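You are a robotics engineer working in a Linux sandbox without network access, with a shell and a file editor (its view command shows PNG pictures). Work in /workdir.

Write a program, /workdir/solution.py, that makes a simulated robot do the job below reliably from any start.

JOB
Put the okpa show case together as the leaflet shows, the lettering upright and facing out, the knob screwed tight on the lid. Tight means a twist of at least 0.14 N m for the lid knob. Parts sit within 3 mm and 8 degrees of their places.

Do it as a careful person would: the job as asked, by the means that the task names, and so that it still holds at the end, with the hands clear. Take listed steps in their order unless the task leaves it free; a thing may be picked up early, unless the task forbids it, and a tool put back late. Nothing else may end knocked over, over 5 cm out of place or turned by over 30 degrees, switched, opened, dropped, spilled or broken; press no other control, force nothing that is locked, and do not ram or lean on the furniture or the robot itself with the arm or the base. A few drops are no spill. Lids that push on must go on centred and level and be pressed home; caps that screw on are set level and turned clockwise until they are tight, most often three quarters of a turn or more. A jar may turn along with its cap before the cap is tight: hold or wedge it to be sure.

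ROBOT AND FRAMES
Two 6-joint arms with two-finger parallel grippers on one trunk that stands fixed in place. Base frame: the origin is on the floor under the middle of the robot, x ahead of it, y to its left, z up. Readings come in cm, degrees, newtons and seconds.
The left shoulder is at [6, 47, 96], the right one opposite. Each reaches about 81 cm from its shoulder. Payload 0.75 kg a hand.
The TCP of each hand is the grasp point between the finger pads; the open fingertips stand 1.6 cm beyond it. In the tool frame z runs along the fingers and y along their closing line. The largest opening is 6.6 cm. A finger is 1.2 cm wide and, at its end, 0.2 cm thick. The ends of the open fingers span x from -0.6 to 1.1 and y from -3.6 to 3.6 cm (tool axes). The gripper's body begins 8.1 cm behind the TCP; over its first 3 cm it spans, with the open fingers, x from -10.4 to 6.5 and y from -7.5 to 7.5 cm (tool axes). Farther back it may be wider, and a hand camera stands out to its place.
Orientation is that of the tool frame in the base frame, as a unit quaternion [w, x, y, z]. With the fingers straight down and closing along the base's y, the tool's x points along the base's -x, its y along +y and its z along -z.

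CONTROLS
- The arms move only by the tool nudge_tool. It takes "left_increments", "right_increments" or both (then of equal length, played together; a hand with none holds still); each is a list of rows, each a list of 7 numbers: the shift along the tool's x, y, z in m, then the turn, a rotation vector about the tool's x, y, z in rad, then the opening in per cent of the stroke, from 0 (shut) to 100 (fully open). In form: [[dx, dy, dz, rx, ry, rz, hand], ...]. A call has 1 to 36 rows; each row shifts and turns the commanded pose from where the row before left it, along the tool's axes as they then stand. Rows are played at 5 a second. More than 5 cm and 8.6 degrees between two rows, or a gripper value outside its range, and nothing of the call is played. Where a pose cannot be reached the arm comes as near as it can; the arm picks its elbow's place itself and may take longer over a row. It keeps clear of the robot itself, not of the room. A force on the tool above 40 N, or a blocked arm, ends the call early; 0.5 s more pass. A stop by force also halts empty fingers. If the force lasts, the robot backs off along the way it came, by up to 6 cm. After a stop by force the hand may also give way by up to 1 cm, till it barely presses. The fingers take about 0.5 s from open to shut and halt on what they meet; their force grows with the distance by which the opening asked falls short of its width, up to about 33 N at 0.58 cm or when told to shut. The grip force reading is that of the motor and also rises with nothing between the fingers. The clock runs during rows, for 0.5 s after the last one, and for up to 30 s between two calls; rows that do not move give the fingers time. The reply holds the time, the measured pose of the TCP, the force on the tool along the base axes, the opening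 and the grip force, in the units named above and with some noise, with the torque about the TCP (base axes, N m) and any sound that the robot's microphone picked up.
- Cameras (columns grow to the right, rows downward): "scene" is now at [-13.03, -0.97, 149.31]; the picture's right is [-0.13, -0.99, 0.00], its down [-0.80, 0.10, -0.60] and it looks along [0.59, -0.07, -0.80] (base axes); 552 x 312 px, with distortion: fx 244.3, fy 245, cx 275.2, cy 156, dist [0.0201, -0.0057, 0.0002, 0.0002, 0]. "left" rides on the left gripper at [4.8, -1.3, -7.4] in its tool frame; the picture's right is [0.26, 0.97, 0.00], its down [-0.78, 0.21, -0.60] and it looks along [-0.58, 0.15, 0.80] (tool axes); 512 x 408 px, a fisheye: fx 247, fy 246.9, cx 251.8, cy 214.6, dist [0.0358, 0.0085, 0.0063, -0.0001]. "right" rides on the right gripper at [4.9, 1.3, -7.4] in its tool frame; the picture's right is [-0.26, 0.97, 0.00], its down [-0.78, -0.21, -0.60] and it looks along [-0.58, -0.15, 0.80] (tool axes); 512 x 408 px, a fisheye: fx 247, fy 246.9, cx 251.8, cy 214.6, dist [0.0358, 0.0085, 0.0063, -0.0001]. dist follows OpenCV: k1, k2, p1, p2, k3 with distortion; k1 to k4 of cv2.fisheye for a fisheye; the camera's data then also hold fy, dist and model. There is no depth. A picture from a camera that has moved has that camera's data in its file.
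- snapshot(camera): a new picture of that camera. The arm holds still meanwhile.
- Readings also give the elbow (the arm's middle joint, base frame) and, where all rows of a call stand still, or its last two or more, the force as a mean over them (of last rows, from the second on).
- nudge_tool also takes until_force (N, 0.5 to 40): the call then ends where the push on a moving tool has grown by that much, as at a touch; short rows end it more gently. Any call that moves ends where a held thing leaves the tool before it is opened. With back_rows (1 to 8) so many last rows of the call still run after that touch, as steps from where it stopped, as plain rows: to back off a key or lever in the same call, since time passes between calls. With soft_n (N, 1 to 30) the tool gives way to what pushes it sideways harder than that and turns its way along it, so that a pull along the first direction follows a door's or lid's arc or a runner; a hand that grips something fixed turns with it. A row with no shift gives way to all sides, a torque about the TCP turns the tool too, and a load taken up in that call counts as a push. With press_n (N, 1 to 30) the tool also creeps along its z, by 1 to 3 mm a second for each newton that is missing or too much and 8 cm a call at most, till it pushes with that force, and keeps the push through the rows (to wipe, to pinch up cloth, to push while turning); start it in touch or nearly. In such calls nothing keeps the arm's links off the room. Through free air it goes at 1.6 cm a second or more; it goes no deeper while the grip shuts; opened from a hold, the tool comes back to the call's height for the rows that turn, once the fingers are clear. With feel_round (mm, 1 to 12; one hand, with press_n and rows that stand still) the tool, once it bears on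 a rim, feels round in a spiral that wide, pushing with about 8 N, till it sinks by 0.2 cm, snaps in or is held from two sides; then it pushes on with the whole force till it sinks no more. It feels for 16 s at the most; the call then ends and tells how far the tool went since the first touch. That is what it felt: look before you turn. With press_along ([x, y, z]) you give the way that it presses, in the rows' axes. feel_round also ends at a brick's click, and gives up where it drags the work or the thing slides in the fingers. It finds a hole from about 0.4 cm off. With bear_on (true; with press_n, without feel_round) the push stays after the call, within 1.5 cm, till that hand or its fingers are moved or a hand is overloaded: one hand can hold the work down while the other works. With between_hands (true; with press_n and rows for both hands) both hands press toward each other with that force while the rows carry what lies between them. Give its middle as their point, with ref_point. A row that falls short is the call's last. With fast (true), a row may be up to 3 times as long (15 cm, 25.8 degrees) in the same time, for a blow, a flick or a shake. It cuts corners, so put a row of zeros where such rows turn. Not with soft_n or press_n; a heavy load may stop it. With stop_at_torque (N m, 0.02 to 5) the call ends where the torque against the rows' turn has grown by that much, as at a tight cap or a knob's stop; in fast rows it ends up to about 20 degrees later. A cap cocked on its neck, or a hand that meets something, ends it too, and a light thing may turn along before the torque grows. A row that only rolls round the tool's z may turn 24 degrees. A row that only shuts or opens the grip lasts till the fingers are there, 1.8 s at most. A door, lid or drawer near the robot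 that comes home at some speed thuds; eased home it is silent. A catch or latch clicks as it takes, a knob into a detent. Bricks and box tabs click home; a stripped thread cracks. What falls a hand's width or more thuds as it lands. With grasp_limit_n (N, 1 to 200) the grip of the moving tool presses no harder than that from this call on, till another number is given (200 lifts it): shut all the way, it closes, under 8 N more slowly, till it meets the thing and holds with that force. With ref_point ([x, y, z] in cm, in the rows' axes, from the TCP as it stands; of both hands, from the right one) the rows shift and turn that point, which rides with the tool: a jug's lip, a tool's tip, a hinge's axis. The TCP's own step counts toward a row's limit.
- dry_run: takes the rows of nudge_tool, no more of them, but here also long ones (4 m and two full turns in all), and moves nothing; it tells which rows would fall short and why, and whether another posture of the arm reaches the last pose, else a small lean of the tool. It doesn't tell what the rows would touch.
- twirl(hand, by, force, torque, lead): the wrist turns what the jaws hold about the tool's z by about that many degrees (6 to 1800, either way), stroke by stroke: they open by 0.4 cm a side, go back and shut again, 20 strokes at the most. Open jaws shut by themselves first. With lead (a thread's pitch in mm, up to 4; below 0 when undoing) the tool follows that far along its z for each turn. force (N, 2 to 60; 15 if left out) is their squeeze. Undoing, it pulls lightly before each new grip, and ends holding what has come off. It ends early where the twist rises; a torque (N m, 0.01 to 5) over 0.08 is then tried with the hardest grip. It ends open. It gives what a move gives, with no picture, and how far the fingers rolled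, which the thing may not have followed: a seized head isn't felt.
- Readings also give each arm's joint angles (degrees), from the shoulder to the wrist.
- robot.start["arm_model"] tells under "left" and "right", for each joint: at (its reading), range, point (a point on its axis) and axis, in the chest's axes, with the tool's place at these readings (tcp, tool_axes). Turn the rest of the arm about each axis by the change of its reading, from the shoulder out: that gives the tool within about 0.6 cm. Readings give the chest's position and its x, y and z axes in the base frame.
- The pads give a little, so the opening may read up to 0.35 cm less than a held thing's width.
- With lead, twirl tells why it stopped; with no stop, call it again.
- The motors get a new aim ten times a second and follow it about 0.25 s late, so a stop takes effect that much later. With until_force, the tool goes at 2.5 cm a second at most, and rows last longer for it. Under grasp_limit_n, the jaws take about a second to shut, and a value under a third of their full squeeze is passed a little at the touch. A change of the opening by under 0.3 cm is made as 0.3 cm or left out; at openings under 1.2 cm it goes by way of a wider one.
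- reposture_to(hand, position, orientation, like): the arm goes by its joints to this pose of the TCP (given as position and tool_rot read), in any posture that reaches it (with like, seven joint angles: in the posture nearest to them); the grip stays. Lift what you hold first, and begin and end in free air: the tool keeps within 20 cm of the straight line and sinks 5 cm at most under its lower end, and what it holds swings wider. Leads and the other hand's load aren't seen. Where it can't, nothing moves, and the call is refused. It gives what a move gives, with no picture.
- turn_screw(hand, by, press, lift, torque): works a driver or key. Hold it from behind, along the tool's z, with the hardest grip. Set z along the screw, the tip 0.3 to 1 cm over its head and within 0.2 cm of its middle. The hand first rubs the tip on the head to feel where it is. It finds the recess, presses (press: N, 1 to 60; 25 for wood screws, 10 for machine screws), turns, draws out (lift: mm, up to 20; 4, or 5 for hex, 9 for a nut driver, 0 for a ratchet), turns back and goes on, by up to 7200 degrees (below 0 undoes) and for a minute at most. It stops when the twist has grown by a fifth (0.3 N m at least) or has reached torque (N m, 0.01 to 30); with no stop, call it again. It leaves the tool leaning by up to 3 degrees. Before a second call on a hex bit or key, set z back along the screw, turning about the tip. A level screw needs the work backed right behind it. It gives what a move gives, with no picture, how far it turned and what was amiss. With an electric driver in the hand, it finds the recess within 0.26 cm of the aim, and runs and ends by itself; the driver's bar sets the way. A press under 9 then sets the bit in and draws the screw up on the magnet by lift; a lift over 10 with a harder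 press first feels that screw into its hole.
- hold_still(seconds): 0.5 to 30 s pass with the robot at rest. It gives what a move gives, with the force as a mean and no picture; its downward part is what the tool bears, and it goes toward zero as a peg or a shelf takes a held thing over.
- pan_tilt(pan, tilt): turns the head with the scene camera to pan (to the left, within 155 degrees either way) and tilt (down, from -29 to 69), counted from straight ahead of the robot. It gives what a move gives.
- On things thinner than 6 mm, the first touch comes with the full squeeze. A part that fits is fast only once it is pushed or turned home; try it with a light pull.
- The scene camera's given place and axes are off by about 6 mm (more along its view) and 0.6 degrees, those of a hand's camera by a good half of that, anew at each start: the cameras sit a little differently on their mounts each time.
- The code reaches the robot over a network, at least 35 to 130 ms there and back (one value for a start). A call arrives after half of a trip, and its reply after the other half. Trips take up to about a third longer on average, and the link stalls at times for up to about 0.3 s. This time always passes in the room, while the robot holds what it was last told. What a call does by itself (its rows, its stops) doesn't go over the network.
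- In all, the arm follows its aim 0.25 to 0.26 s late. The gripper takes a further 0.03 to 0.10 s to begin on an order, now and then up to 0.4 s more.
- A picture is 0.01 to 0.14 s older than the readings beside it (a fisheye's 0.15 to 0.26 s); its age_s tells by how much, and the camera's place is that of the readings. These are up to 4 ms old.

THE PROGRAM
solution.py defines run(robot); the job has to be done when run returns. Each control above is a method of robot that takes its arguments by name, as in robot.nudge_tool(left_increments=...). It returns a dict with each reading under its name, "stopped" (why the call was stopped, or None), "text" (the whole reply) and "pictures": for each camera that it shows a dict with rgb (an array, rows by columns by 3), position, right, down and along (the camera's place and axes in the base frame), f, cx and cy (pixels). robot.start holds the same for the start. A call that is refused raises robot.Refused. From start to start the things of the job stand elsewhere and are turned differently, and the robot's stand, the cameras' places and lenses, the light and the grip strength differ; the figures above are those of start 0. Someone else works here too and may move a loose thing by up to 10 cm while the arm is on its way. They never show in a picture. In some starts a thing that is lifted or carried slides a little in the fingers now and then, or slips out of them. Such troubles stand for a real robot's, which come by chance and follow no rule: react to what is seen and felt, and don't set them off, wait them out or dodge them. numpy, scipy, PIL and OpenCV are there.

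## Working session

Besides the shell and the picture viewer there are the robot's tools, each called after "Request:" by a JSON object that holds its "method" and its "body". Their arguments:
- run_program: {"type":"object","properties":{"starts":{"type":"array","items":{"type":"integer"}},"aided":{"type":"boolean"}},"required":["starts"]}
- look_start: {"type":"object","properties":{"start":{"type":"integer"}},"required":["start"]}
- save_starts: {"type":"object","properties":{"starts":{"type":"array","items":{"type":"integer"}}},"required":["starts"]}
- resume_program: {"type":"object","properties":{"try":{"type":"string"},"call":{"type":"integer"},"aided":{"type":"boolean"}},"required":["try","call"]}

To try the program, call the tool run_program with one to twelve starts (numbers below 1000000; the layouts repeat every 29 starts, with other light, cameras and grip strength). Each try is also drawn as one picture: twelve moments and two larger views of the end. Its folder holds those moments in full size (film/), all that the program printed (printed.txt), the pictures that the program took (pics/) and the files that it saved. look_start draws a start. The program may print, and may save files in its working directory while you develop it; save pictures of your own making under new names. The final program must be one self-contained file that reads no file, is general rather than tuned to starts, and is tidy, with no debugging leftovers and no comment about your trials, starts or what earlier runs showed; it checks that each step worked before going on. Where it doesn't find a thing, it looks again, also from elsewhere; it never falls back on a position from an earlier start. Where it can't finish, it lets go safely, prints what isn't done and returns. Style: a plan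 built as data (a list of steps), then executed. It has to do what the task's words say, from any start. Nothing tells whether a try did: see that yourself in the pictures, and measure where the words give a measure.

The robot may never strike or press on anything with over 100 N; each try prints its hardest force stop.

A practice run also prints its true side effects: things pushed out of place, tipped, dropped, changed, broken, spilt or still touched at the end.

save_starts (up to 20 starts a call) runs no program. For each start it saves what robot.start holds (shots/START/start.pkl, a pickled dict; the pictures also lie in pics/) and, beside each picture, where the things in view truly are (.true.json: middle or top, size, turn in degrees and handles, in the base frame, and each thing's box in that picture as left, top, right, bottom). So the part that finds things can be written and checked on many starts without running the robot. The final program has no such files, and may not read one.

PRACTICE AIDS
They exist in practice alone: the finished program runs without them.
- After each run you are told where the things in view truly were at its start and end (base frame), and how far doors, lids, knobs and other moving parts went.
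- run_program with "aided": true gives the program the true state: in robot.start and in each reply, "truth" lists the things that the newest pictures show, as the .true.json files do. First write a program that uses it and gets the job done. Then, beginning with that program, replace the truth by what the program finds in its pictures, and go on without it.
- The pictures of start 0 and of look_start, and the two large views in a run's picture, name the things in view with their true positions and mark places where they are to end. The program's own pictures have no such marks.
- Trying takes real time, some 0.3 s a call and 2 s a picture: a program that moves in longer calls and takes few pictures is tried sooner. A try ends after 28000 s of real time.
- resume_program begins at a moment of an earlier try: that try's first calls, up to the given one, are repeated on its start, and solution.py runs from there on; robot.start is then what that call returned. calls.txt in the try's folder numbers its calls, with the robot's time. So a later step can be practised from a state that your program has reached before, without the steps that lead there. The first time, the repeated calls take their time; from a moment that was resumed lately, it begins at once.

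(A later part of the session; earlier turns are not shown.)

```bash
cd /workdir && sed -n 620,1000p solution.py
```

```text
    stray = np.diag(np.radians(np.r_[np.zeros(6), 2.5 * PLAY]) ** 2)
    present = True

    def __init__(self, world, name, readings):
        self.world, self.name, self.side, self.shape = world, name, 1 if name == 'left' else -1, None
        self.base = Thing(world, name + ' base', None, shift(*shoulder(self.side)), spread(0.15, 0.15, 0.15, 0.15, 0.15, 0.15))
        self.at, self.joints = world.enrol(self, np.zeros((12, 12))), None
        self.forget()
        self.take(readings)

    def forget(self):
        self.errors = np.zeros(12)
        self.world.reset(self, np.diag(np.radians(np.r_[[self.OFFSET] * 6, self.PLAY]) ** 2))

    def take(self, readings):
        w, *xyz = readings[self.name + '_tool_rot']
        self.read = pose(Rotation.from_quat([*xyz, w]).as_matrix(), readings[self.name + '_position'])
        self.opening, self.twist = readings[self.name + '_opening'], -self.read[:3, 2] @ readings[self.name + '_ft_torque']
        joints = np.delete(np.array(readings[self.name + '_joint angles'], float), 2)
        if self.joints is not None:
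            self.slacken(np.maximum(np.abs(joints - self.joints) - 0.11, 0))
        self.joints = joints

    def slacken(self, travel):
        """Joints that have moved forget their backlash, and their offsets drift a little."""
        keep, covariance = np.r_[np.ones(6), np.exp(-travel / self.PLAY_TRAVEL)], self.world.covariance
        self.errors *= keep
        covariance[self.at] *= keep[:, None]
        covariance[:, self.at] *= keep
        covariance[self.at, self.at] += np.diag(np.radians(1) ** 2 * np.r_[0.015 ** 2 * travel, self.PLAY ** 2 * (1 - keep[6:] ** 2)])

    @property
    def offsets(self):
        return self.errors[:6] + self.errors[6:]

    @property
    def mount(self):
        return self.base.pose @ shift(*-shoulder(self.side))

    def frames(self, postures):
        """True poses of the links at these joint readings."""
        mount = self.mount
        return [mount @ link for link in links(postures + self.offsets, self.side)]

    @property
    def pose(self):
        return self.frames(self.joints)[-1] @ inv(forward(self.joints, self.side)) @ self.read

    def posture(self, tool):
        """Joint readings at which the tool truly has this pose."""
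        return inverse(inv(self.mount) @ tool, self.side) - self.offsets

    def jacobian(self):
        out = self.base.jacobian()
        out[:, self.at] = np.tile(screws(self.joints + self.offsets, self.side), 2)
        return out

    def correct(self, change):
        self.errors = self.errors + np.degrees(change)

    def solids(self):
        back, forearm = inv(self.pose), inv(self.frames(self.joints)[2])
        hulls = [ConvexHull(finger_corners(self.opening, side)).equations - [0, 0, 0, 0.1] for side in (1, -1)]
        hulls += [box_planes(*box) for box in BODY_BOXES]
        return [planes @ back for planes in hulls] + [box_planes(*block(17, 3.5, -3.5, 3.5, x=15)) @ forearm]


CONVINCING = 0.88


class World:
    """One Kalman filter over the arms' errors, the cameras' mounts and the poses of all things."""

    def __init__(self):
        self.members, self.covariance = [], np.zeros((0, 0))

    def enrol(self, member, covariance):
        at = slice(len(self.covariance), len(self.covariance) + len(covariance))
        self.covariance = np.pad(self.covariance, (0, len(covariance)))
        self.covariance[at, at] = covariance
        self.members.append(member)
        return at

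    def relation(self, frame, base):
        """Pose of a frame in another, and how it changes with the state."""
        return inv(base.pose) @ frame.pose, adjoint(inv(frame.pose)) @ (frame.jacobian() - base.jacobian())

    def doubt(self, frame, base, slack=0.0):
        jacobian = self.relation(frame, base)[1]
        return jacobian @ (self.covariance + slack) @ jacobian.T + spread(*[0.003] * 6)

    def slack(self, *members):
        """A covariance for what these members may have strayed unnoticed."""
        out = np.zeros_like(self.covariance)
        for member in filter(None, members):
            out[member.at, member.at] = member.stray
        return out

    def fuse(self, frame, base, measured, information, slope=np.zeros(6)):
        """Takes in a measured pose of a frame in another."""
        total = np.zeros(len(self.covariance))
        for _ in range(3):
            now, jacobian = self.relation(frame, base)
            gain = self.covariance @ jacobian.T @ np.linalg.inv(np.eye(6) + information @ jacobian @ self.covariance @ jacobian.T)
            change = gain @ (slope + information @ (jacobian @ total - log(inv(measured) @ now))) - total
            for member in self.members:
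                member.correct(change[member.at])
            total += change
        self.covariance -= gain @ information @ jacobian @ self.covariance
        self.covariance = (self.covariance + self.covariance.T) / 2

    def attach(self, thing, parent, axes=np.eye(4)):
        """From now on the thing rides on this parent, where it is; its own axes may be laid anew."""
        local, jacobian = self.relation(thing, parent)
        mapping = np.eye(len(self.covariance))
        mapping[thing.at] = adjoint(inv(axes)) @ jacobian
        self.covariance = mapping @ self.covariance @ mapping.T
        thing.parent, thing.local = parent, local @ axes

    def reset(self, member, covariance):
        self.covariance[member.at] = self.covariance[:, member.at] = 0
        self.covariance[member.at, member.at] = covariance

    def put(self, thing, parent, local, covariance):
        """Forgets where the thing was and starts from this guess."""
        self.reset(thing, covariance)
        thing.parent, thing.local, thing.lost = parent, local, False

    def loosen(self, thing, covariance):
        self.covariance[thing.at, thing.at] += covariance

    def solids(self, frame=np.eye(4), without=None):
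        """All that blocks the view, in a frame with this pose."""
        return [planes @ frame for member in self.members if member is not without for planes in member.solids()]

    def measure(self, picture, camera, thing, local, slack=0.0):
        """Matches the thing's edges in a picture, supposing it to be near this place on its parent."""
        at = thing.parent.pose @ local
        solids = self.solids(at, thing) + [box_planes(*box) for box in thing.shape.screens]
        return match(picture, thing.shape, inv(at) @ camera.pose, self.doubt(camera, thing, slack), solids)

    def observe(self, picture, camera, thing):
        """Refines the estimate with the thing's edges; where they fit badly, it looks wider and at other places."""
        best = self.measure(picture, camera, thing, thing.local)
        if best is not None:
            slack, bar, jump = self.slack(thing, camera.parent), best.evidence, None
            for local, penalty in [(thing.local, 3)] * int(best.share < CONVINCING) + [(guess, 6) for guess in thing.guesses(best.share)]:
                other = self.measure(picture, camera, thing, local, slack)
                if other is not None and other.good and other.share > thing.shape.share + 0.15 and other.evidence - penalty > bar:
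                    best, bar, jump = other, other.evidence - penalty, local
            if jump is not None:
                leap = log(inv(jump) @ thing.local)
                thing.local, self.covariance = jump, self.covariance + slack
                self.loosen(thing, np.outer(leap, leap) / 4)
        if best is not None and best.good:
            self.fuse(camera, thing, best.camera, best.information, best.slope)
        return best is not None and best.good

    def in_view(self, picture, camera, thing):
        """How many points on the thing's edges this picture should show."""
        probe = probes(thing.shape, inv(thing.pose) @ camera.pose, picture, self.solids(thing.pose))
        return 0 if probe is None else len(probe.point)


# ------------------------------------------------------------------------------------------ motion

STROKE = 6.61


class Arm(Hand):
    """Commands one arm.  The rows are relative, so the arm keeps its own account of the commanded pose."""
    WEIGHTS = ((1, (3, 0, 18), 7.8), (2, (15, 0, 0), 5.9), (6, (0, 0, -14), 9.8))
    SOFTNESS = np.array([0, 0.165, 0.15, 1.0, 0.7, 0])
    FRICTION, LOAD_FRICTION = np.array([0.25, 0.22, 0.47, 0.12, 0.14, 0.3]), np.array([0, 0.07, 0, 0, 0, 0])

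    def __init__(self, world, name, start):
        super().__init__(world, name, start)
        self.mounting = inv(self.read) @ Picture(start['pictures'][name]).given
        self.camera = Thing(world, name + ' camera', self, self.mounting, spread(0.25, 0.25, 0.35, 0.25, 0.25, 0.25))
        self.bias, self.grip, self.held = np.zeros(6), 100.0, None
        self.anchor()

    def gravity(self, posture):
        """Torque of the arm's weight on each joint, in N m."""
        frames, twists = links(posture, self.side), screws(posture, self.side)
        return sum(weight / 100 * (twists[2] + np.cross(twists[3:].T, apply(frames[link], point))[:, 2]) * (np.arange(6) <= link)
                   for link, point, weight in self.WEIGHTS)

    def anchor(self):
        self.aim = forward(self.joints + self.bias + self.SOFTNESS * self.gravity(self.joints), self.side)

    def rows(self, aims):
        changes = [log(inv(before) @ aim).round(7) for before, aim in zip([self.aim] + aims, aims)]
        return [[*map(float, change[:3] / 100), *map(float, change[3:]), float(self.grip)] for change in changes]

    def aims(self, postures):
        """Commanded poses that make up for sag and friction along these postures."""
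        out, last, drag = [], inverse(self.read, self.side), np.zeros(6)
        for posture in postures:
            torque = self.gravity(posture)
            friction = self.FRICTION + self.LOAD_FRICTION * np.abs(torque)
            drag, last = np.clip(drag + 8 * (posture - last), -friction, friction), posture
            out.append(forward(posture + self.bias + self.SOFTNESS * torque + drag, self.side))
        return between(self.aim, out[0], 4.5, 8) + out[1:]

    def learn(self, postures):
        """After a move through free air, takes a share of what each joint fell short by for a lasting bias."""
        short = np.clip(wrap(postures[-1] - inverse(self.read, self.side)), -3, 3)
        self.bias = np.clip(self.bias + np.interp(np.ptp(postures, axis=0).max(), (0, 10), (0.3, 0.5)) * short, -4, 4)

    def roll(self, posture):
        """The last joint's angle, counted about the tool's z."""
        return -self.side * posture[5]

    def line(self, goal, step=1.0, angle=3.0):
        """Postures on the straight way to a true tool pose."""
        return [self.posture(tool) for tool in between(self.pose, goal, step, angle)]


class Robot:
    """The two arms and three cameras, and the world as they know it."""

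    def __init__(self, link):
        self.link, self.world = link, World()
        self.arms = [Arm(self.world, name, link.start) for name in ('left', 'right')]
        self.left, self.right = self.arms
        self.scene_camera = Thing(self.world, 'scene camera', None, np.eye(4), np.zeros((6, 6)))

    def take(self, reply):
        for arm in self.arms:
            arm.take(reply)
        return reply

    def play(self, aims, **limits):
        """Plays commanded poses, given by arm; returns why the motion ended early, if it did."""
        count = max(map(len, aims.values())) + 1
        aims = {arm: list(poses) + [poses[-1]] * (count - len(poses)) for arm, poses in aims.items()}
        for first in range(0, count, 36):
            batch = {arm: poses[first:first + 36] for arm, poses in aims.items()}
            reply = self.take(self.link.nudge_tool(**{arm.name + '_increments': arm.rows(poses) for arm, poses in batch.items()}, **limits))
            for arm, poses in batch.items():
                arm.aim = poses[-1]
            reason = reply['stopped'] or ('out of reach' if 'out of reach' in reply['text'] else None)
            if reason:
                for arm in aims:
                    arm.anchor()
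                return reason
        return None

    def follow(self, paths):
        """Moves arms through free air along postures."""
        reason = self.play({arm: arm.aims(postures) for arm, postures in paths.items()})
        if reason:
            raise Trouble(f'the arm stopped on its way: {reason}')
        for arm, postures in paths.items():
            arm.learn(postures)

    def glide(self, arm, goal, step=1.0):
        self.follow({arm: arm.line(goal, step, 3 * step)})

    def reach(self, arm, goal):
        """Glides to a true tool pose close to things, and makes sure that nothing held the hand back."""
        self.glide(arm, goal, 0.8)
        if apart(arm.pose, goal)[0] > 1.2:
            raise Trouble(f'the {arm.name} hand meets something on its way')

    def settle(self, arm, goal):
        """Reaches for a true tool pose, and again while the arm comes to rest beside it."""
        for _ in range(4):
            distance, angle = apart(arm.pose, goal)
            if distance < 0.2 and angle < 1.2:
                break
            self.reach(arm, goal)

    def press(self, arm, goal, step=0.4):
        """A straight move that may meet something."""
        self.play({arm: arm.aims(arm.line(goal, step, 2))})

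    def roll(self, arm, degrees, step, **limits):
        """Turns the last joint alone; returns why it ended early, if it did."""
        angles = np.linspace(0, degrees, int(abs(degrees) / step) + 2)[1:]
        return self.play({arm: [*arm.aim @ turn('z', np.r_[angles, degrees, degrees])]}, **limits)

    def set_grip(self, arm, width, **limits):
        arm.grip = float(np.clip(100 * width / STROKE, 0, 100))
        self.play({arm: [arm.aim]}, **limits)

    def snapshot(self, arm=None):
        """A new picture of an arm's camera, or of the scene camera, and that camera."""
        name = 'scene' if arm is None else arm.name
        return Picture(self.link.snapshot(camera=name)['pictures'][name]), self.scene_camera if arm is None else arm.camera

    def turn_head(self, pan, tilt):
        self.take(self.link.pan_tilt(pan=pan, tilt=tilt))
        self.take(self.link.hold_still(seconds=1))
        self.world.put(self.scene_camera, None, self.snapshot()[0].given, spread(0.6, 0.6, 0.9, 0.6, 0.6, 0.6))


def paced(waypoints, side, step=3.5, angle=7.0):
    """Postures along straight joint moves, one a row, with a gentle start and end."""
    fine = np.vstack([np.linspace(a, b, 60) for a, b in zip(waypoints, waypoints[1:])])
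    tools = forward(fine, side)
    moves = np.linalg.norm(np.diff(tools[:, :3, 3], axis=0), axis=1)
    turns = np.degrees((Rotation.from_matrix(tools[:-1, :3, :3]).inv() * Rotation.from_matrix(tools[1:, :3, :3])).magnitude())
    time = np.r_[0, np.cumsum(np.max([moves / step, turns / angle, np.abs(np.diff(fine, axis=0)).max(1) / 9], 0) + 1e-9)]
    count = int(time[-1]) + 3
    speed = np.minimum(1, np.minimum(np.arange(1, count + 1), np.arange(count, 0, -1)) / 3)
    return [np.array([np.interp(t, time, joint) for joint in fine.T]) for t in np.cumsum(speed) / speed.sum() * time[-1]]


# ---------------------------------------------------------------------------------------- planning

PLATFORM = block(25, 70, 0, 84, x=-5.5)
TABLE = block(60, 150, -5, 0, x=75)
UPPER_ARM_BOX, FOREARM_BOX = block(5.5, 4.5, -12, 33, x=2.5), block(18, 3.5, -3.5, 3.5, x=15)
BODY_POINTS = np.vstack([box_points(*box, 2.6) for box in GRIPPER_BOXES])
DETOUR_COST = np.array([8.0, 0.0, 1.5])
FOREARM_POINTS = np.linspace((0, 0, 0), (FOREARM, 0, 0), 8)


def hand_points(opening):
    """Points on the gripper, in the tool frame, and the room that each of them needs."""
    sections = np.array([finger_corners(opening, side) for side in (1, -1)]).reshape(2, 3, 4, 3)
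    rings = np.concatenate([np.linspace(sections[:, 0], sections[:, 1], 7), sections[None, :, 2]])
    fingers = np.concatenate([rings, (rings[:, :, :2] + rings[:, :, 2:]) / 2], 2).reshape(-1, 3)
    return np.vstack([fingers, BODY_POINTS]), np.r_[np.interp(fingers[:, 2], (-4.5, 1.5), (0.5, 0.1)), np.full(len(BODY_POINTS), 0.9)]


def gripper_boxes(tool, opening):
    return [(tool, box) for box in GRIPPER_BOXES + [block(2.7, opening / 2 + 3, -8.1, -3), block(1.5, opening / 2 + 1.5, -3, 1.6)]]


def arm_boxes(arm, joints=None):
    frames = arm.frames(arm.joints if joints is None else joints)
    return [(frames[1], UPPER_ARM_BOX), (frames[2], FOREARM_BOX)] + gripper_boxes(frames[-1], arm.opening)


def boxes_of(thing, at=None):
    return [(thing.pose if at is None else at, box) for box in thing.shape.boxes]


class Space:
    """Boxes, each with its pose, to keep clear of."""

    def __init__(self, boxes):
        self.backs = np.array([inv(at @ shift(*(low + high) / 2)) for at, (low, high) in boxes]).reshape(-1, 4, 4)
        self.halves = np.array([(high - low) / 2 for _, (low, high) in boxes]).reshape(-1, 3)

    def distance(self, points, limit=5.0):
        """For each row of points, the distance of each point from the nearest box."""
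        out = np.full(points.shape[:-1], limit)
        middle = points.mean(1)
        radius = np.linalg.norm(points - middle[:, None], axis=2).max(1)
        near = np.linalg.norm(np.maximum(np.abs(apply(self.backs, middle)) - self.halves[:, None], 0), axis=2) < radius + limit
        for back, half, rows in itertools.compress(zip(self.backs, self.halves, near), near.any(1)):
            x, y, z = np.moveaxis(np.abs(apply(back, points[rows])) - half, -1, 0)
            outside = np.sqrt(np.maximum(x, 0) ** 2 + np.maximum(y, 0) ** 2 + np.maximum(z, 0) ** 2)
            out[rows] = np.minimum(out[rows], outside + np.minimum(np.maximum(np.maximum(x, y), z), 0))
        return out

    def drop(self, points):
        """How far these points can be lowered before they meet something."""
        depths = np.arange(0, 40, 0.25)
        return depths[np.argmax(self.distance(points - depths[:, None, None] * Z).min(1) < 0.15)]

    def hand_room(self, tools, opening):
        points, need = hand_points(opening)
        return (self.distance(apply(np.reshape(tools, (-1, 4, 4)), points)) - need).min(1)

    def room(self, arm, postures, opening, load=None):
        """Spare room round the arm, and round the points of its load, in each posture."""
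        frames = arm.frames(np.array(postures))
        room = np.minimum(self.hand_room(frames[-1], opening), self.distance(apply(frames[2], FOREARM_POINTS), 14.0).min(1) - 5.5)
        return room if load is None else np.minimum(room, self.distance(apply(frames[-1], load)).min(1))


def strain(arm, postures):
    """A cost for each posture that is zero in comfort and infinite out of range."""
    q = np.atleast_2d(postures)
    elbow = np.minimum(q[:, 2], q[:, 2] + arm.offsets[2])
    margin = np.min([(elbow - 25) / 26, (150 - q[:, 2]) / 15, (q[:, 1] + 80) / 15, (66 - q[:, 1]) / 10, (q[:, 4] - 12) / 15,
```

```bash
cd /workdir && sed -n 1000,1400p solution.py
```

```text
    margin = np.min([(elbow - 25) / 26, (150 - q[:, 2]) / 15, (q[:, 1] + 80) / 15, (66 - q[:, 1]) / 10, (q[:, 4] - 12) / 15,
                     (120 - q[:, 4]) / 15, (120 - np.abs(q[:, 3])) / 30, (168 - np.abs(q[:, 5])) / 15, (100 - np.abs(q[:, 0])) / 15], 0)
    return np.where(margin > 0, 1.5 * (1 - np.minimum(margin, 1)) ** 2 + (np.maximum(42 - elbow, 0) / 7) ** 2, np.inf)


def raised(arm, tool, most):
    """The tool pose lifted by as much of this height as the arm reaches."""
    lifted = (shift(z=height) @ tool for height in np.linspace(most, 0, 8))
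    return next((at for at in lifted if stretch(at, arm.side) < REACH + 1.3 and strain(arm, arm.posture(at))[0] < 5), tool)


def vias(arm, tool):
    """Postures near a tool pose: higher, nearer to the shoulder or the robot, and aside in the plane of the pads."""
    ways = [unit(way * [1, 1, 0]) for way in (shoulder(arm.side) - tool[:3, 3], -X, np.cross(tool[:3, 1], Z), np.cross(Z, tool[:3, 1]))]
    moves = [up * Z for up in (5, 10, 17)] + [up * Z + far * way for up in (0, 4, 10, 17) for far in (6, 13, 20) for way in ways]
    return [arm.posture(shift(*move) @ tool) for move in moves if stretch(shift(*move) @ tool, arm.side) < REACH + 0.7]


def route(arm, goal, space, opening, load, margin):
    """Waypoints (postures) from where the arm is to a true tool pose, clear of everything by up to this margin, or None."""
    ends = [inverse(arm.read, arm.side), arm.posture(goal)]
    end_places = forward(np.array(ends), arm.side)[:, :3, 3]
    end_rooms = space.room(arm, ends, opening, load)

    def clear(postures):
        away = np.linalg.norm(forward(postures, arm.side)[:, None, :3, 3] - end_places, axis=2)
        need = np.minimum(margin, (np.minimum(0.8 * end_rooms, end_rooms - 0.15) + 0.06 * margin * away).min(1))
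        return space.room(arm, postures, opening, load) >= need

    def passable(a, b):
        postures = np.linspace(a, b, int(np.abs(b - a).max() / 2.0) + 3)
        return clear(postures[1::5]).all() and clear(postures).all()

    if passable(*ends):
        return ends
    random = np.random.default_rng(1)
    loose = [ends[0] + (ends[1] - ends[0]) * random.uniform(0, 1, 6) + random.normal([0, -12, 5, 0, 0, 0], [14, 14, 16, 15, 18, 15])
             for _ in range(60)]
    nodes = np.array(vias(arm, arm.pose) + vias(arm, goal) + loose)
    nodes = np.vstack([ends, nodes[np.isfinite(strain(arm, nodes)) & clear(nodes)]])
    length = np.linalg.norm((nodes[:, None] - nodes) * [1, 1, 0.7, 0.3, 0.4, 0.2], axis=2) + 6
    if load is not None:
        length += np.maximum(forward(nodes, arm.side)[:, :3, 3] - end_places.max(0), 0) @ DETOUR_COST
    length[0, 1], checked = np.inf, set()
    for _ in range(1500):
        previous = dijkstra(length, indices=0, return_predecessors=True)[1]
        if previous[1] < 0:
            break
        path = [1]
        while path[0] != 0:
            path.insert(0, previous[path[0]])
        legs = list(zip(path, path[1:]))
        for leg in legs[-1:] + legs[:-1]:
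            if leg not in checked and not passable(*nodes[list(leg)]):
                length[leg] = np.inf
                break
            checked.add(leg)
        else:
            return list(nodes[path])
    return None


@dataclass
class Kind:
    """How parts of one kind are held: grasps (tool pose in the part's frame, cost), and sizes."""
    shape: Shape
    grasps: list
    width: float
    opening: float
    stand_depth: float
    seat_depth: float
    give: float
    feet: list
    sights: list
    face: tuple = (0, 0, 0)
    drops: tuple = (0.0,)
    leans: tuple = (0.0,)
    pivots: tuple = (0, 9, -9, 18, -18)
    shares: dict = field(default_factory=dict)

    def gape(self, lean):
        """The fingers open wider round a part that they will pull into a lean."""
        return self.opening + 0.45 * lean


def make_kind(shape, grasps, width, opening, *more, **named):
    space = Space([(np.eye(4), box) for box in shape.boxes])
    rooms = space.hand_room([grasp for grasp, _ in grasps], width + 1.3)
    return Kind(shape, [grasp for grasp, room in zip(grasps, rooms) if room > 0], width, opening, *more, **named)


def slants(azimuths, tilts, best=0):
    """Tool orientations and their costs; the camera sees the work best from the low side."""
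    return [(pointing(azimuth, tilt, roll), ((tilt + (best if roll else -best)) / 40) ** 2 + 0.3 * bool(roll))
            for azimuth in azimuths for tilt in tilts for roll in (0, 180) if tilt or not roll]


def stacked(outline, *heights):
    return [(x, y, z) for x, y in outline for z in heights]


def post_kind():
    """The shallow, slanted grasps, from either end, are for a post that lies on its side."""
    ways = slants((0, 90, 180, 270), range(0, 71, 10))
    ways += [(slant @ shift(z=-1), cost + 1) for slant, cost in slants((0, 90, 180, 270), range(50, 91, 10))]
    grasps = [(shift(z=height) @ slant, cost + extra) for height, extra in ((12.3, 0.1), (10.5, 0), (7.5, 0.2)) for slant, cost in ways]
    grasps += [(POST_FLIP @ grasp, cost + 1) for grasp, cost in grasps if grasp[2, 2] > -0.8 and grasp[2, 3] > 9]
    return make_kind(post_shape(), grasps, 2 * POST_HALF, 3.8, RACK_TOP - BOARD_TOP, SOCKET_DEPTH, 0.5, oblong(0.8, 0.8),
                     stacked(oblong(1.3, 1.3), SOCKET_DEPTH + 0.1, 4.5, 10))


def pane_kind(half_length):
    grasps = [(shift(x, 0, PANE_HEIGHT - depth) @ slant, cost + extra + (x / 5) ** 2) for depth, extra in ((3.0, 0), (2.2, 0.3), (1.3, 0.8))
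              for x in (0, 1.5, -1.5, 3, -3, 4.5, -4.5) for slant, cost in slants((0, 180), range(0, 61, 10))]
    return make_kind(pane_shape(half_length), grasps, 2 * PANE_HALF, 1.9, COMB_TOP - BOARD_TOP, POST_LENGTH - SOCKET_DEPTH, 0.5,
                     oblong(half_length, 0), stacked(oblong(half_length, 0)[:2], 15, 18, 22) + [(0, 0, 12.6), (0, 0, 6)],
                     Y, (0.0, 1.0, 2.0, 3.0), (0.0, 3.0))


def down_to(height, slant, aside=0.0):
    """A grasp on an upright axis with the fingertips just across it and their lowest point at this height."""
    sine = np.linalg.norm(slant[:2, 2])
    tool = slant @ shift(-max(aside, 0.6 * sine), 0, sine - 1.56)
    return shift(z=height - apply(tool, finger_corners(0, 1)[:4])[:, 2].min()) @ tool


def frame_kind():
    bars = [(shift(x, side * SOCKET_AT[1]), (0, 180), (x / 6) ** 2) for side in (1, -1) for x in (0, 3, -3, 6, -6)]
    bars += [(shift(side * SOCKET_AT[0], y), (90, 270), 0.8 + (y / 5) ** 2) for side in (1, -1) for y in (0, 3, -3)]
    grasps = [(at @ down_to(0.3, slant, 0.3), 2 * cost + extra) for at, azimuths, extra in bars
              for slant, cost in slants(azimuths, range(0, 41, 10))]
    return make_kind(frame_shape(), grasps, CASE_HALF[0] - FRAME_INNER[0], 5.2, 0.5, FRAME_SOCKET, 2.0, oblong(*SOCKET_AT),
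                     stacked(oblong(CASE_HALF[0] + 0.3, CASE_HALF[1] + 0.3), 0, 3))


def lid_kind():
    grasps = [(down_to(LID_PLATE[1] + 0.25, slant, 0.25), cost) for slant, cost in slants(range(0, 360, 15), range(0, 51, 10))]
    return make_kind(lid_shape(), grasps, 2 * BOSS_RADIUS, 4.8, 0.5, LID_PLATE[0], 3.0, oblong(*LID_PLUG),
                     stacked(oblong(*SOCKET_AT), 0.9, 3), Z)


def knob_kind():
    """Seen from straight above, the knob does not show how it leans in the fingers."""
    grasps = [(down_to(0.45, slant), 2 * cost) for slant, cost in slants(range(0, 360, 18), range(0, 51, 10), 30)]
    return make_kind(knob_shape(), grasps, 2 * KNOB_RADIUS, 5.4, 0.5, STUD_TOP - THREAD_START, 10.0, [(0, 0)],
                     stacked(oblong(1.5, 1.5), -1.6, 0.6, 2.5), pivots=(0,))


def knobbed(lid, knob):
    """The lid's kind once the knob is on its stud: it is then held by the knob."""
    return replace(lid, grasps=[(KNOB_SEAT @ grasp, cost) for grasp, cost in knob.grasps], width=knob.width, opening=knob.opening, shares={})


@dataclass
class Hold:
    """A way for one arm to have a part in hand where it rests: let go this far above, and leave by this move."""
    arm: Arm
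    grasp: np.ndarray
    cost: float
    exit: np.ndarray
    drop: float = 0.0
    lean: float = 0.0

    def tool(self, rest):
        return rest @ turn('x', self.lean) @ self.grasp


PARTING = shift(z=-7.5)
EXITS = [PARTING] + [shift(side * x, 0, z) for x, z in ((3.5, -4), (0, -4.5), (4.5, -6), (4, -1), (6, -3.5)) for side in ((1, -1) if x else (1,))]


def hold(arm, kind, grasp, rest, rise, space, drops, lean):
    """The hold with this grasp on a part that rests at this pose and has to rise so far, or None."""
    rest = rest @ turn('x', lean)
    if stretch(shift(z=rise) @ rest @ grasp, arm.side) > REACH + 1.3:
        return None
    itself, opening = Space([(rest, box) for box in kind.shape.boxes]), kind.gape(lean)
    for drop in drops:
        tool = shift(z=drop) @ rest @ grasp
        postures = [arm.posture(shift(z=height) @ rest @ grasp) for height in np.linspace(drop, rise, 4)]
        cost = strain(arm, postures).max()
        if not np.isfinite(cost) or np.ptp(postures, axis=0).max() > 60:
            return None
        room, best, least = space.room(arm, postures, opening).min(), None, np.inf
        for way in EXITS if room > 0 else ():
            out = [arm.posture(tool @ shift(*share * way[:3, 3])) for share in (1, 0.35)]
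            effort = max(cost, strain(arm, out).max())
            if (effort < least - 0.3 and np.abs(out[0] - postures[0]).max() < 45 and space.room(arm, out, opening).min() > 0
                    and itself.hand_room([tool @ way], kind.width)[0] > 1.2):
                best, least = way, effort
                if least < cost + 0.5:
                    break
        if best is not None:
            return Hold(arm, grasp, least + 0.35 * drop + 0.6 * max(0.0, 1 - room) + lean / 3, best, drop, lean)
    return None


def sharing(kind, grasp):
    """Which of a kind's grasps leave room for a hand with this one, also as either of them backs off."""
    if grasp.tobytes() not in kind.shares:
        grasps, free = np.array([other for other, _ in kind.grasps]), np.ones(len(kind.grasps), bool)
        for own, others in ((grasp, grasps), (grasp, grasps @ PARTING), (grasp @ PARTING, grasps)):
            free[free] = Space(gripper_boxes(own, kind.opening)).hand_room(others[free], kind.opening) > 0.8
        kind.shares[grasp.tobytes()] = free
    return kind.shares[grasp.tobytes()]


def meeting(kind, giver, taker, space, may_lean):
    """A pose in the air at which one arm can hand a part to the other, or None; leaning, it has both hands pointing down alike."""
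    options, (way, middle) = [], (giver.grasp + taker.grasp)[:3, 2:].T / 2
    leaning = shift(z=9) @ pose(Rotation.align_vectors([-Z], [way + 0.01 * X])[0].as_matrix()) @ shift(*-middle)
    for x, y, yaw in itertools.product((30, 37, 44), (-9, 0, 9), range(0, 360, 20)):
        at = flat(x, y, 93.5, yaw) @ (leaning if may_lean else np.eye(4))
        if max(stretch(at @ h.grasp, h.arm.side) for h in (giver, taker)) < REACH - 1:
            postures = [[h.arm.posture(at @ h.grasp @ way) for way in (np.eye(4), PARTING)] for h in (giver, taker)]
            cost = (44 - x) / 25 + sum(strain(h.arm, q).max() + abs(q[0][3]) / 200 for h, q in zip((giver, taker), postures))
            if np.isfinite(cost):
                options.append((cost, at, postures))
    for cost, at, (giving, taking) in sorted(options, key=lambda option: option[0])[:5]:
        if min(space.room(giver.arm, giving, kind.opening).min(), space.room(taker.arm, taking, kind.opening).min(),
               Space(arm_boxes(giver.arm, giving[0])[:2]).room(taker.arm, taking, kind.opening).min()) > 2:
            return at
    return None


POST_SEATS = [flat(*SOCKET_AT * corner, PLINTH_TOP - SOCKET_DEPTH, 180 + 90 * i) for i, corner in enumerate(CORNERS)]
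SHORT_SEATS = [flat(side * SOCKET_AT[0], 0, PLINTH_TOP, side * 90) for side in (1, -1)]
LONG_SEATS = [flat(0, side * SOCKET_AT[1], PLINTH_TOP, 90 + side * 90) for side in (1, -1)]
FRAME_SEAT = shift(z=PLINTH_TOP - SOCKET_DEPTH + POST_LENGTH - FRAME_SOCKET)
LID_SEAT = shift(z=FRAME_HEIGHT - LID_PLATE[0])
KNOB_SEAT = shift(z=THREAD_START)
HOVER, RELAY_COST = 1.5, 2.5


def upright(grasps):
    return [(grasp, cost) for grasp, cost in grasps if grasp[2, 2] < -0.999]


def reach_cost(side, grasps, places):
    """For each place (an array of poses) a rough cost of having a part in hand there, from the wrist's reach alone."""
    wrists = apply(places, [grasp[:3, 3] - WRIST_TO_TCP * grasp[:3, 2] for grasp, _ in grasps])
    beyond = np.maximum(np.linalg.norm(wrists - shoulder(side), axis=2) - 55, 0)
    return (np.array([cost for _, cost in grasps]) + (beyond / 3) ** 2 + 4 * np.maximum(beyond - 3, 0) ** 2).min(1)


def work_place(plinth, boards, front, facing, jobs):
    """Where on the table the plinth is best reached for all jobs; a job is a list of ways (side, grasps, raised seat, cost)."""
    here = plinth.pose
    places = np.array([flat(x, y, here[2, 3], facing + yaw) for x in front + np.arange(9.6, 22, 0.5)
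                       for y in np.arange(-26, 26, 1.0) for yaw in range(-24, 25, 4)])
    corners = apply(places, np.c_[oblong(*CASE_HALF), np.zeros(4)])
    spare = corners[..., 0].min(1) - front
    for board, side in zip(boards, (1, -1)):
        spare = np.minimum(spare, (-side * apply(inv(board.pose), corners)[..., 1]).min(1) - BOARD_HALF[1] - 0.9)
    usable = spare >= min(0, spare.max())
    places = places[usable]
    cost = 0.01 * np.linalg.norm(places[:, :3, 3] - here[:3, 3], axis=1)
    for ways in jobs:
        cost += np.min([reach_cost(side, grasps, places @ seat) + extra for side, grasps, seat, extra in ways if grasps], 0)
    return places[cost.argmin()]


# ------------------------------------------------------------------------------------------ finding

TABLE_AREA = np.arange(24, 82, 1.5), np.arange(-63, 64, 1.5)


def filled(half_x, half_y, z, count=5):
    return grid(np.linspace(-half_x, half_x, count), np.linspace(-half_y, half_y, count), [z])


def ring(half_x, half_y, z, count=6):
    corners = np.c_[oblong(half_x, half_y), np.full(4, z)]
    return np.linspace(corners, np.roll(corners, 1, 0), count, endpoint=False).reshape(-1, 3)


@dataclass
class Pattern:
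    """How a thing looks from afar: patches (points, tint, weight), the headings to try, the score that it needs, and its sole."""
    patches: list
    headings: range
    enough: float
    sole: np.ndarray


def rim_pattern(height, white):
    rim = [(ring(*SOCKET_AT + step, height), 'blue', 0.5) for step in (-0.7, 0.7)]
    return Pattern(rim + [(ring(15.2, 11.7, height / 2), 'blue', -0.6), (ring(7.5, 4, height), 'blue', -0.6), (filled(8, 4.5, height), 'white', white)],
                   range(0, 180, 6), 0.55 + 0.75 * max(white, 0), ring(*SOCKET_AT, 0))


def leaflet_pattern():
    """Only its lower half stands out against the table."""
    def lower(points):
        return apply(turn('y', LEAFLET_LEAN) @ shift(z=LEAFLET[1] / 2) @ turn('y', -90), points[points[:, 0] < 0])

    return Pattern([(lower(ring(14.4, 19.9, 0, 14)), 'white', 0.7), (lower(filled(11, 17, 0, 8)), 'white', 0.3),
                    (lower(ring(16.8, 22.3, 0, 14)), 'white', -0.8)], range(-30, 31, 5), 0.4, np.zeros((1, 3)))


PLINTH_PATTERN, FRAME_PATTERN, LEAFLET_PATTERN = rim_pattern(PLINTH_TOP, 0.6), rim_pattern(FRAME_HEIGHT, -0.3), leaflet_pattern()
BOARD_PATCHES = [(ring(15, 13, BOARD_TOP, 10), 'wood', 0.5), (ring(15, 13, BOARD_TOP, 10), 'any', 0.3),
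                 (filled(12, 10, BOARD_TOP), 'any', 0.3), (filled(1.5, 11, BOARD_TOP) + 7.5 * X, 'wood', 0.3),
                 (ring(17.5, 15.5, 0.5, 10), 'wood', -0.7), (ring(17.5, 15.5, 0.5, 10), 'any', -0.3)]
FRAME_ON_BOARD = ring(*SOCKET_AT[::-1], BOARD_TOP + FRAME_HEIGHT) - 5.5 * X, 'blue', 0.4
LETTERING = grid([PANE_STANDS[0][0, 3]], np.linspace(-8, 8, 17), [8.4, 9.9]), 'red', 0.5
POST_BOARD_PATTERN, PANE_BOARD_PATTERN = (Pattern(BOARD_PATCHES + [load], range(-30, 31, 5), 0.5, np.zeros((1, 3)))
                                          for load in (FRAME_ON_BOARD, LETTERING))
LID_PATTERN = Pattern([(ring(10.2, 6.7, LID_PLATE[1]), 'white', 0.6), (ring(6, 4, LID_PLATE[1]), 'white', 0.4),
                       (ring(12.5, 9, 1), 'white', -0.6)], range(0, 180, 6), 0.4, filled(9.4, 5.9, 0, 9))
KNOB_PATTERN = Pattern([(ring(0.7, 0.7, 1.5, 2), 'red', 1), (ring(2.8, 2.8, 1.2, 3), 'red', -1.5)], range(1), 0.5, ring(0.5, 0.5, 0, 1))
LYING_PATTERN = Pattern([(grid(np.linspace(-7, 7, 15), [-0.6, 0, 0.6], [1.2]), 'changed', 1), (ring(10, 3, 1, 10), 'changed', -0.6)],
                        range(0, 180, 9), 0.25, grid(np.linspace(-7.5, 7.5, 31), [-0.4, 0.4], [0]))
STANDING_PATTERN = Pattern([(grid([0], [-0.6, 0, 0.6], np.linspace(0, POST_LENGTH, 15)), 'changed', 1),
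                            (apply(turn('y', -90) @ shift(POST_LENGTH / 2), ring(12, 3, 0, 10)), 'changed', -0.6)],
                           range(1), 0.4, ring(0.5, 0.5, 0, 1))
POST_LYING = shift(-POST_LENGTH / 2, 0, POST_HALF) @ turn('y', 90)


class Heights:
    """A map of how high the given boxes stand above the table."""
    CELL, CORNER = 0.25, np.array([0.0, -100.0])

    def __init__(self, boxes):
        self.map = np.zeros((480, 800), np.float32)
        tops = [apply(at, grid(*zip(low, high))) for at, (low, high) in boxes]
        for corners in sorted(tops, key=lambda corners: corners[:, 2].max()):
            cells = np.rint((corners[:, :2] - self.CORNER) / self.CELL).astype(np.int32)
            cv2.fillConvexPoly(self.map, cv2.convexHull(cells[:, ::-1].copy()), float(corners[:, 2].max()))

    def under(self, points):
        cells = np.clip(np.rint((points[..., :2] - self.CORNER) / self.CELL).astype(int), 0, np.array(self.map.shape) - 1)
        return self.map[cells[..., 0], cells[..., 1]]

    def rest(self, place, sole):
        """The pose in which a thing with this sole comes to rest when it is let down at this level place."""
        slopes = [(-0.5, 0.5) if extent > 4 else (0, 0) for extent in np.ptp(sole[:, :2], axis=0)]
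        points, levers = apply(place, sole), np.c_[np.ones(len(sole)), sole[:, :2]]
        rise, slope_x, slope_y = linprog([1, 0, 0], -levers, points[:, 2] - self.under(points), bounds=[(None, None), *slopes]).x
        return place @ exp(np.r_[0, 0, rise, np.arctan(slope_y), -np.arctan(slope_x), 0])


class Survey:
    """A picture as maps of how blue, wooden, red and white it is beside the table; the camera's pose is in the table's frame."""

    def __init__(self, picture, camera, front=None):
        self.picture, self.eye, self.back = picture, camera[:3, 3], inv(camera)
        pixels = self.pixels(grid(*TABLE_AREA, [0]))
        self.table = np.median(picture.colours(pixels[None, picture.contains(pixels)])[0], 0)
        red, green, blue = np.moveaxis((picture.rgb + 3) / (self.table + 3), -1, 0)
        total = red + green + blue
        coolness, redness = (blue - red) / total, ramp((red - green) / total, 0.15, 0.25)
        self.maps = {'blue': ramp(coolness, 0.08, 0.16), 'red': redness,
                     'wood': ramp(-coolness, 0.07, 0.13) * ramp(coolness, -0.33, -0.27) * (1 - redness),
                     'white': ramp(np.log(total / 3), 0.05, 0.22) * ramp(np.abs(coolness), 0.13, 0.07)}
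        self.maps['any'] = np.max([*self.maps.values(), ramp((2 * green - red - blue) / total, 0.03, 0.06)], 0)
        self.front = self.front_edge() if front is None else front

    def compare(self, earlier):
        """Adds a map of what has changed since an earlier picture from the same place, leaving out soft shadows."""
        change = np.log((self.picture.rgb + 15) / (earlier.rgb + 15))
        change = cv2.GaussianBlur(change, (0, 0), 0.7) - cv2.medianBlur(np.uint8(np.clip(128 + 200 * change, 0, 255)), 21) / 200 + 0.64
        self.maps['changed'] = ramp(np.linalg.norm(change, axis=2), 0.06, 0.2)

    def front_edge(self):
        """Going away from the robot, the x at which the dark before the table gives way to its top."""
        xs, ys = np.arange(20, 40, 0.2), np.arange(-24, 25, 2)
        light = self.picture.colours(self.pixels(grid(xs, ys, [0])).reshape(len(xs), len(ys), 2)).sum(2)
        return xs[np.argmax(np.percentile(light, 60, axis=1) > 0.72 * self.table.sum())] + 0.3

    def along_sight(self, place, height):
        """The place at another height that looks the same from the camera."""
        sight = place[:3, 3] - self.eye
        return shift(*sight * (height - place[2, 3]) / sight[2]) @ place

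    def pixels(self, points):
        return self.picture.project(apply(self.back, points))

    def mask(self, boxes):
        """1 in the picture, but 0 over these boxes."""
        out = np.ones(self.picture.rgb.shape[:2], np.float32)
        for at, (low, high) in boxes:
            outline = self.pixels(apply(at, box_points(low - 0.5, high + 0.5, 6)))
            cv2.fillConvexPoly(out, cv2.convexHull(np.rint(outline).astype(np.int32)), 0)
        return out

    def search(self, pattern, xs, ys, heights, ignore=(), count=1):
        """The best places for a pattern over this area, of different headings, with their scores; the ignored boxes do not count."""
        mask = self.mask(ignore)
        maps = {tint: (self.maps[tint] * mask).astype(np.float32) for _, tint, _ in pattern.patches}

        def rate(options):
            places = turn('z', options[:, 2])
            places[:, :2, 3] = options[:, :2]
            places[:, 2, 3] = np.percentile(heights.under(apply(places, pattern.sole)), 65, axis=1)
            scores = 0
            for points, tint, weight in pattern.patches:
                points = apply(places, points)
                columns, rows = np.moveaxis(self.pixels(points).astype(np.float32), -1, 0)
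                scores += weight * (cv2.remap(maps[tint], columns, rows, cv2.INTER_LINEAR) * (points[..., 0] > self.front)).mean(1)
            return options[scores.argmax()], places[scores.argmax()], scores.max()
```

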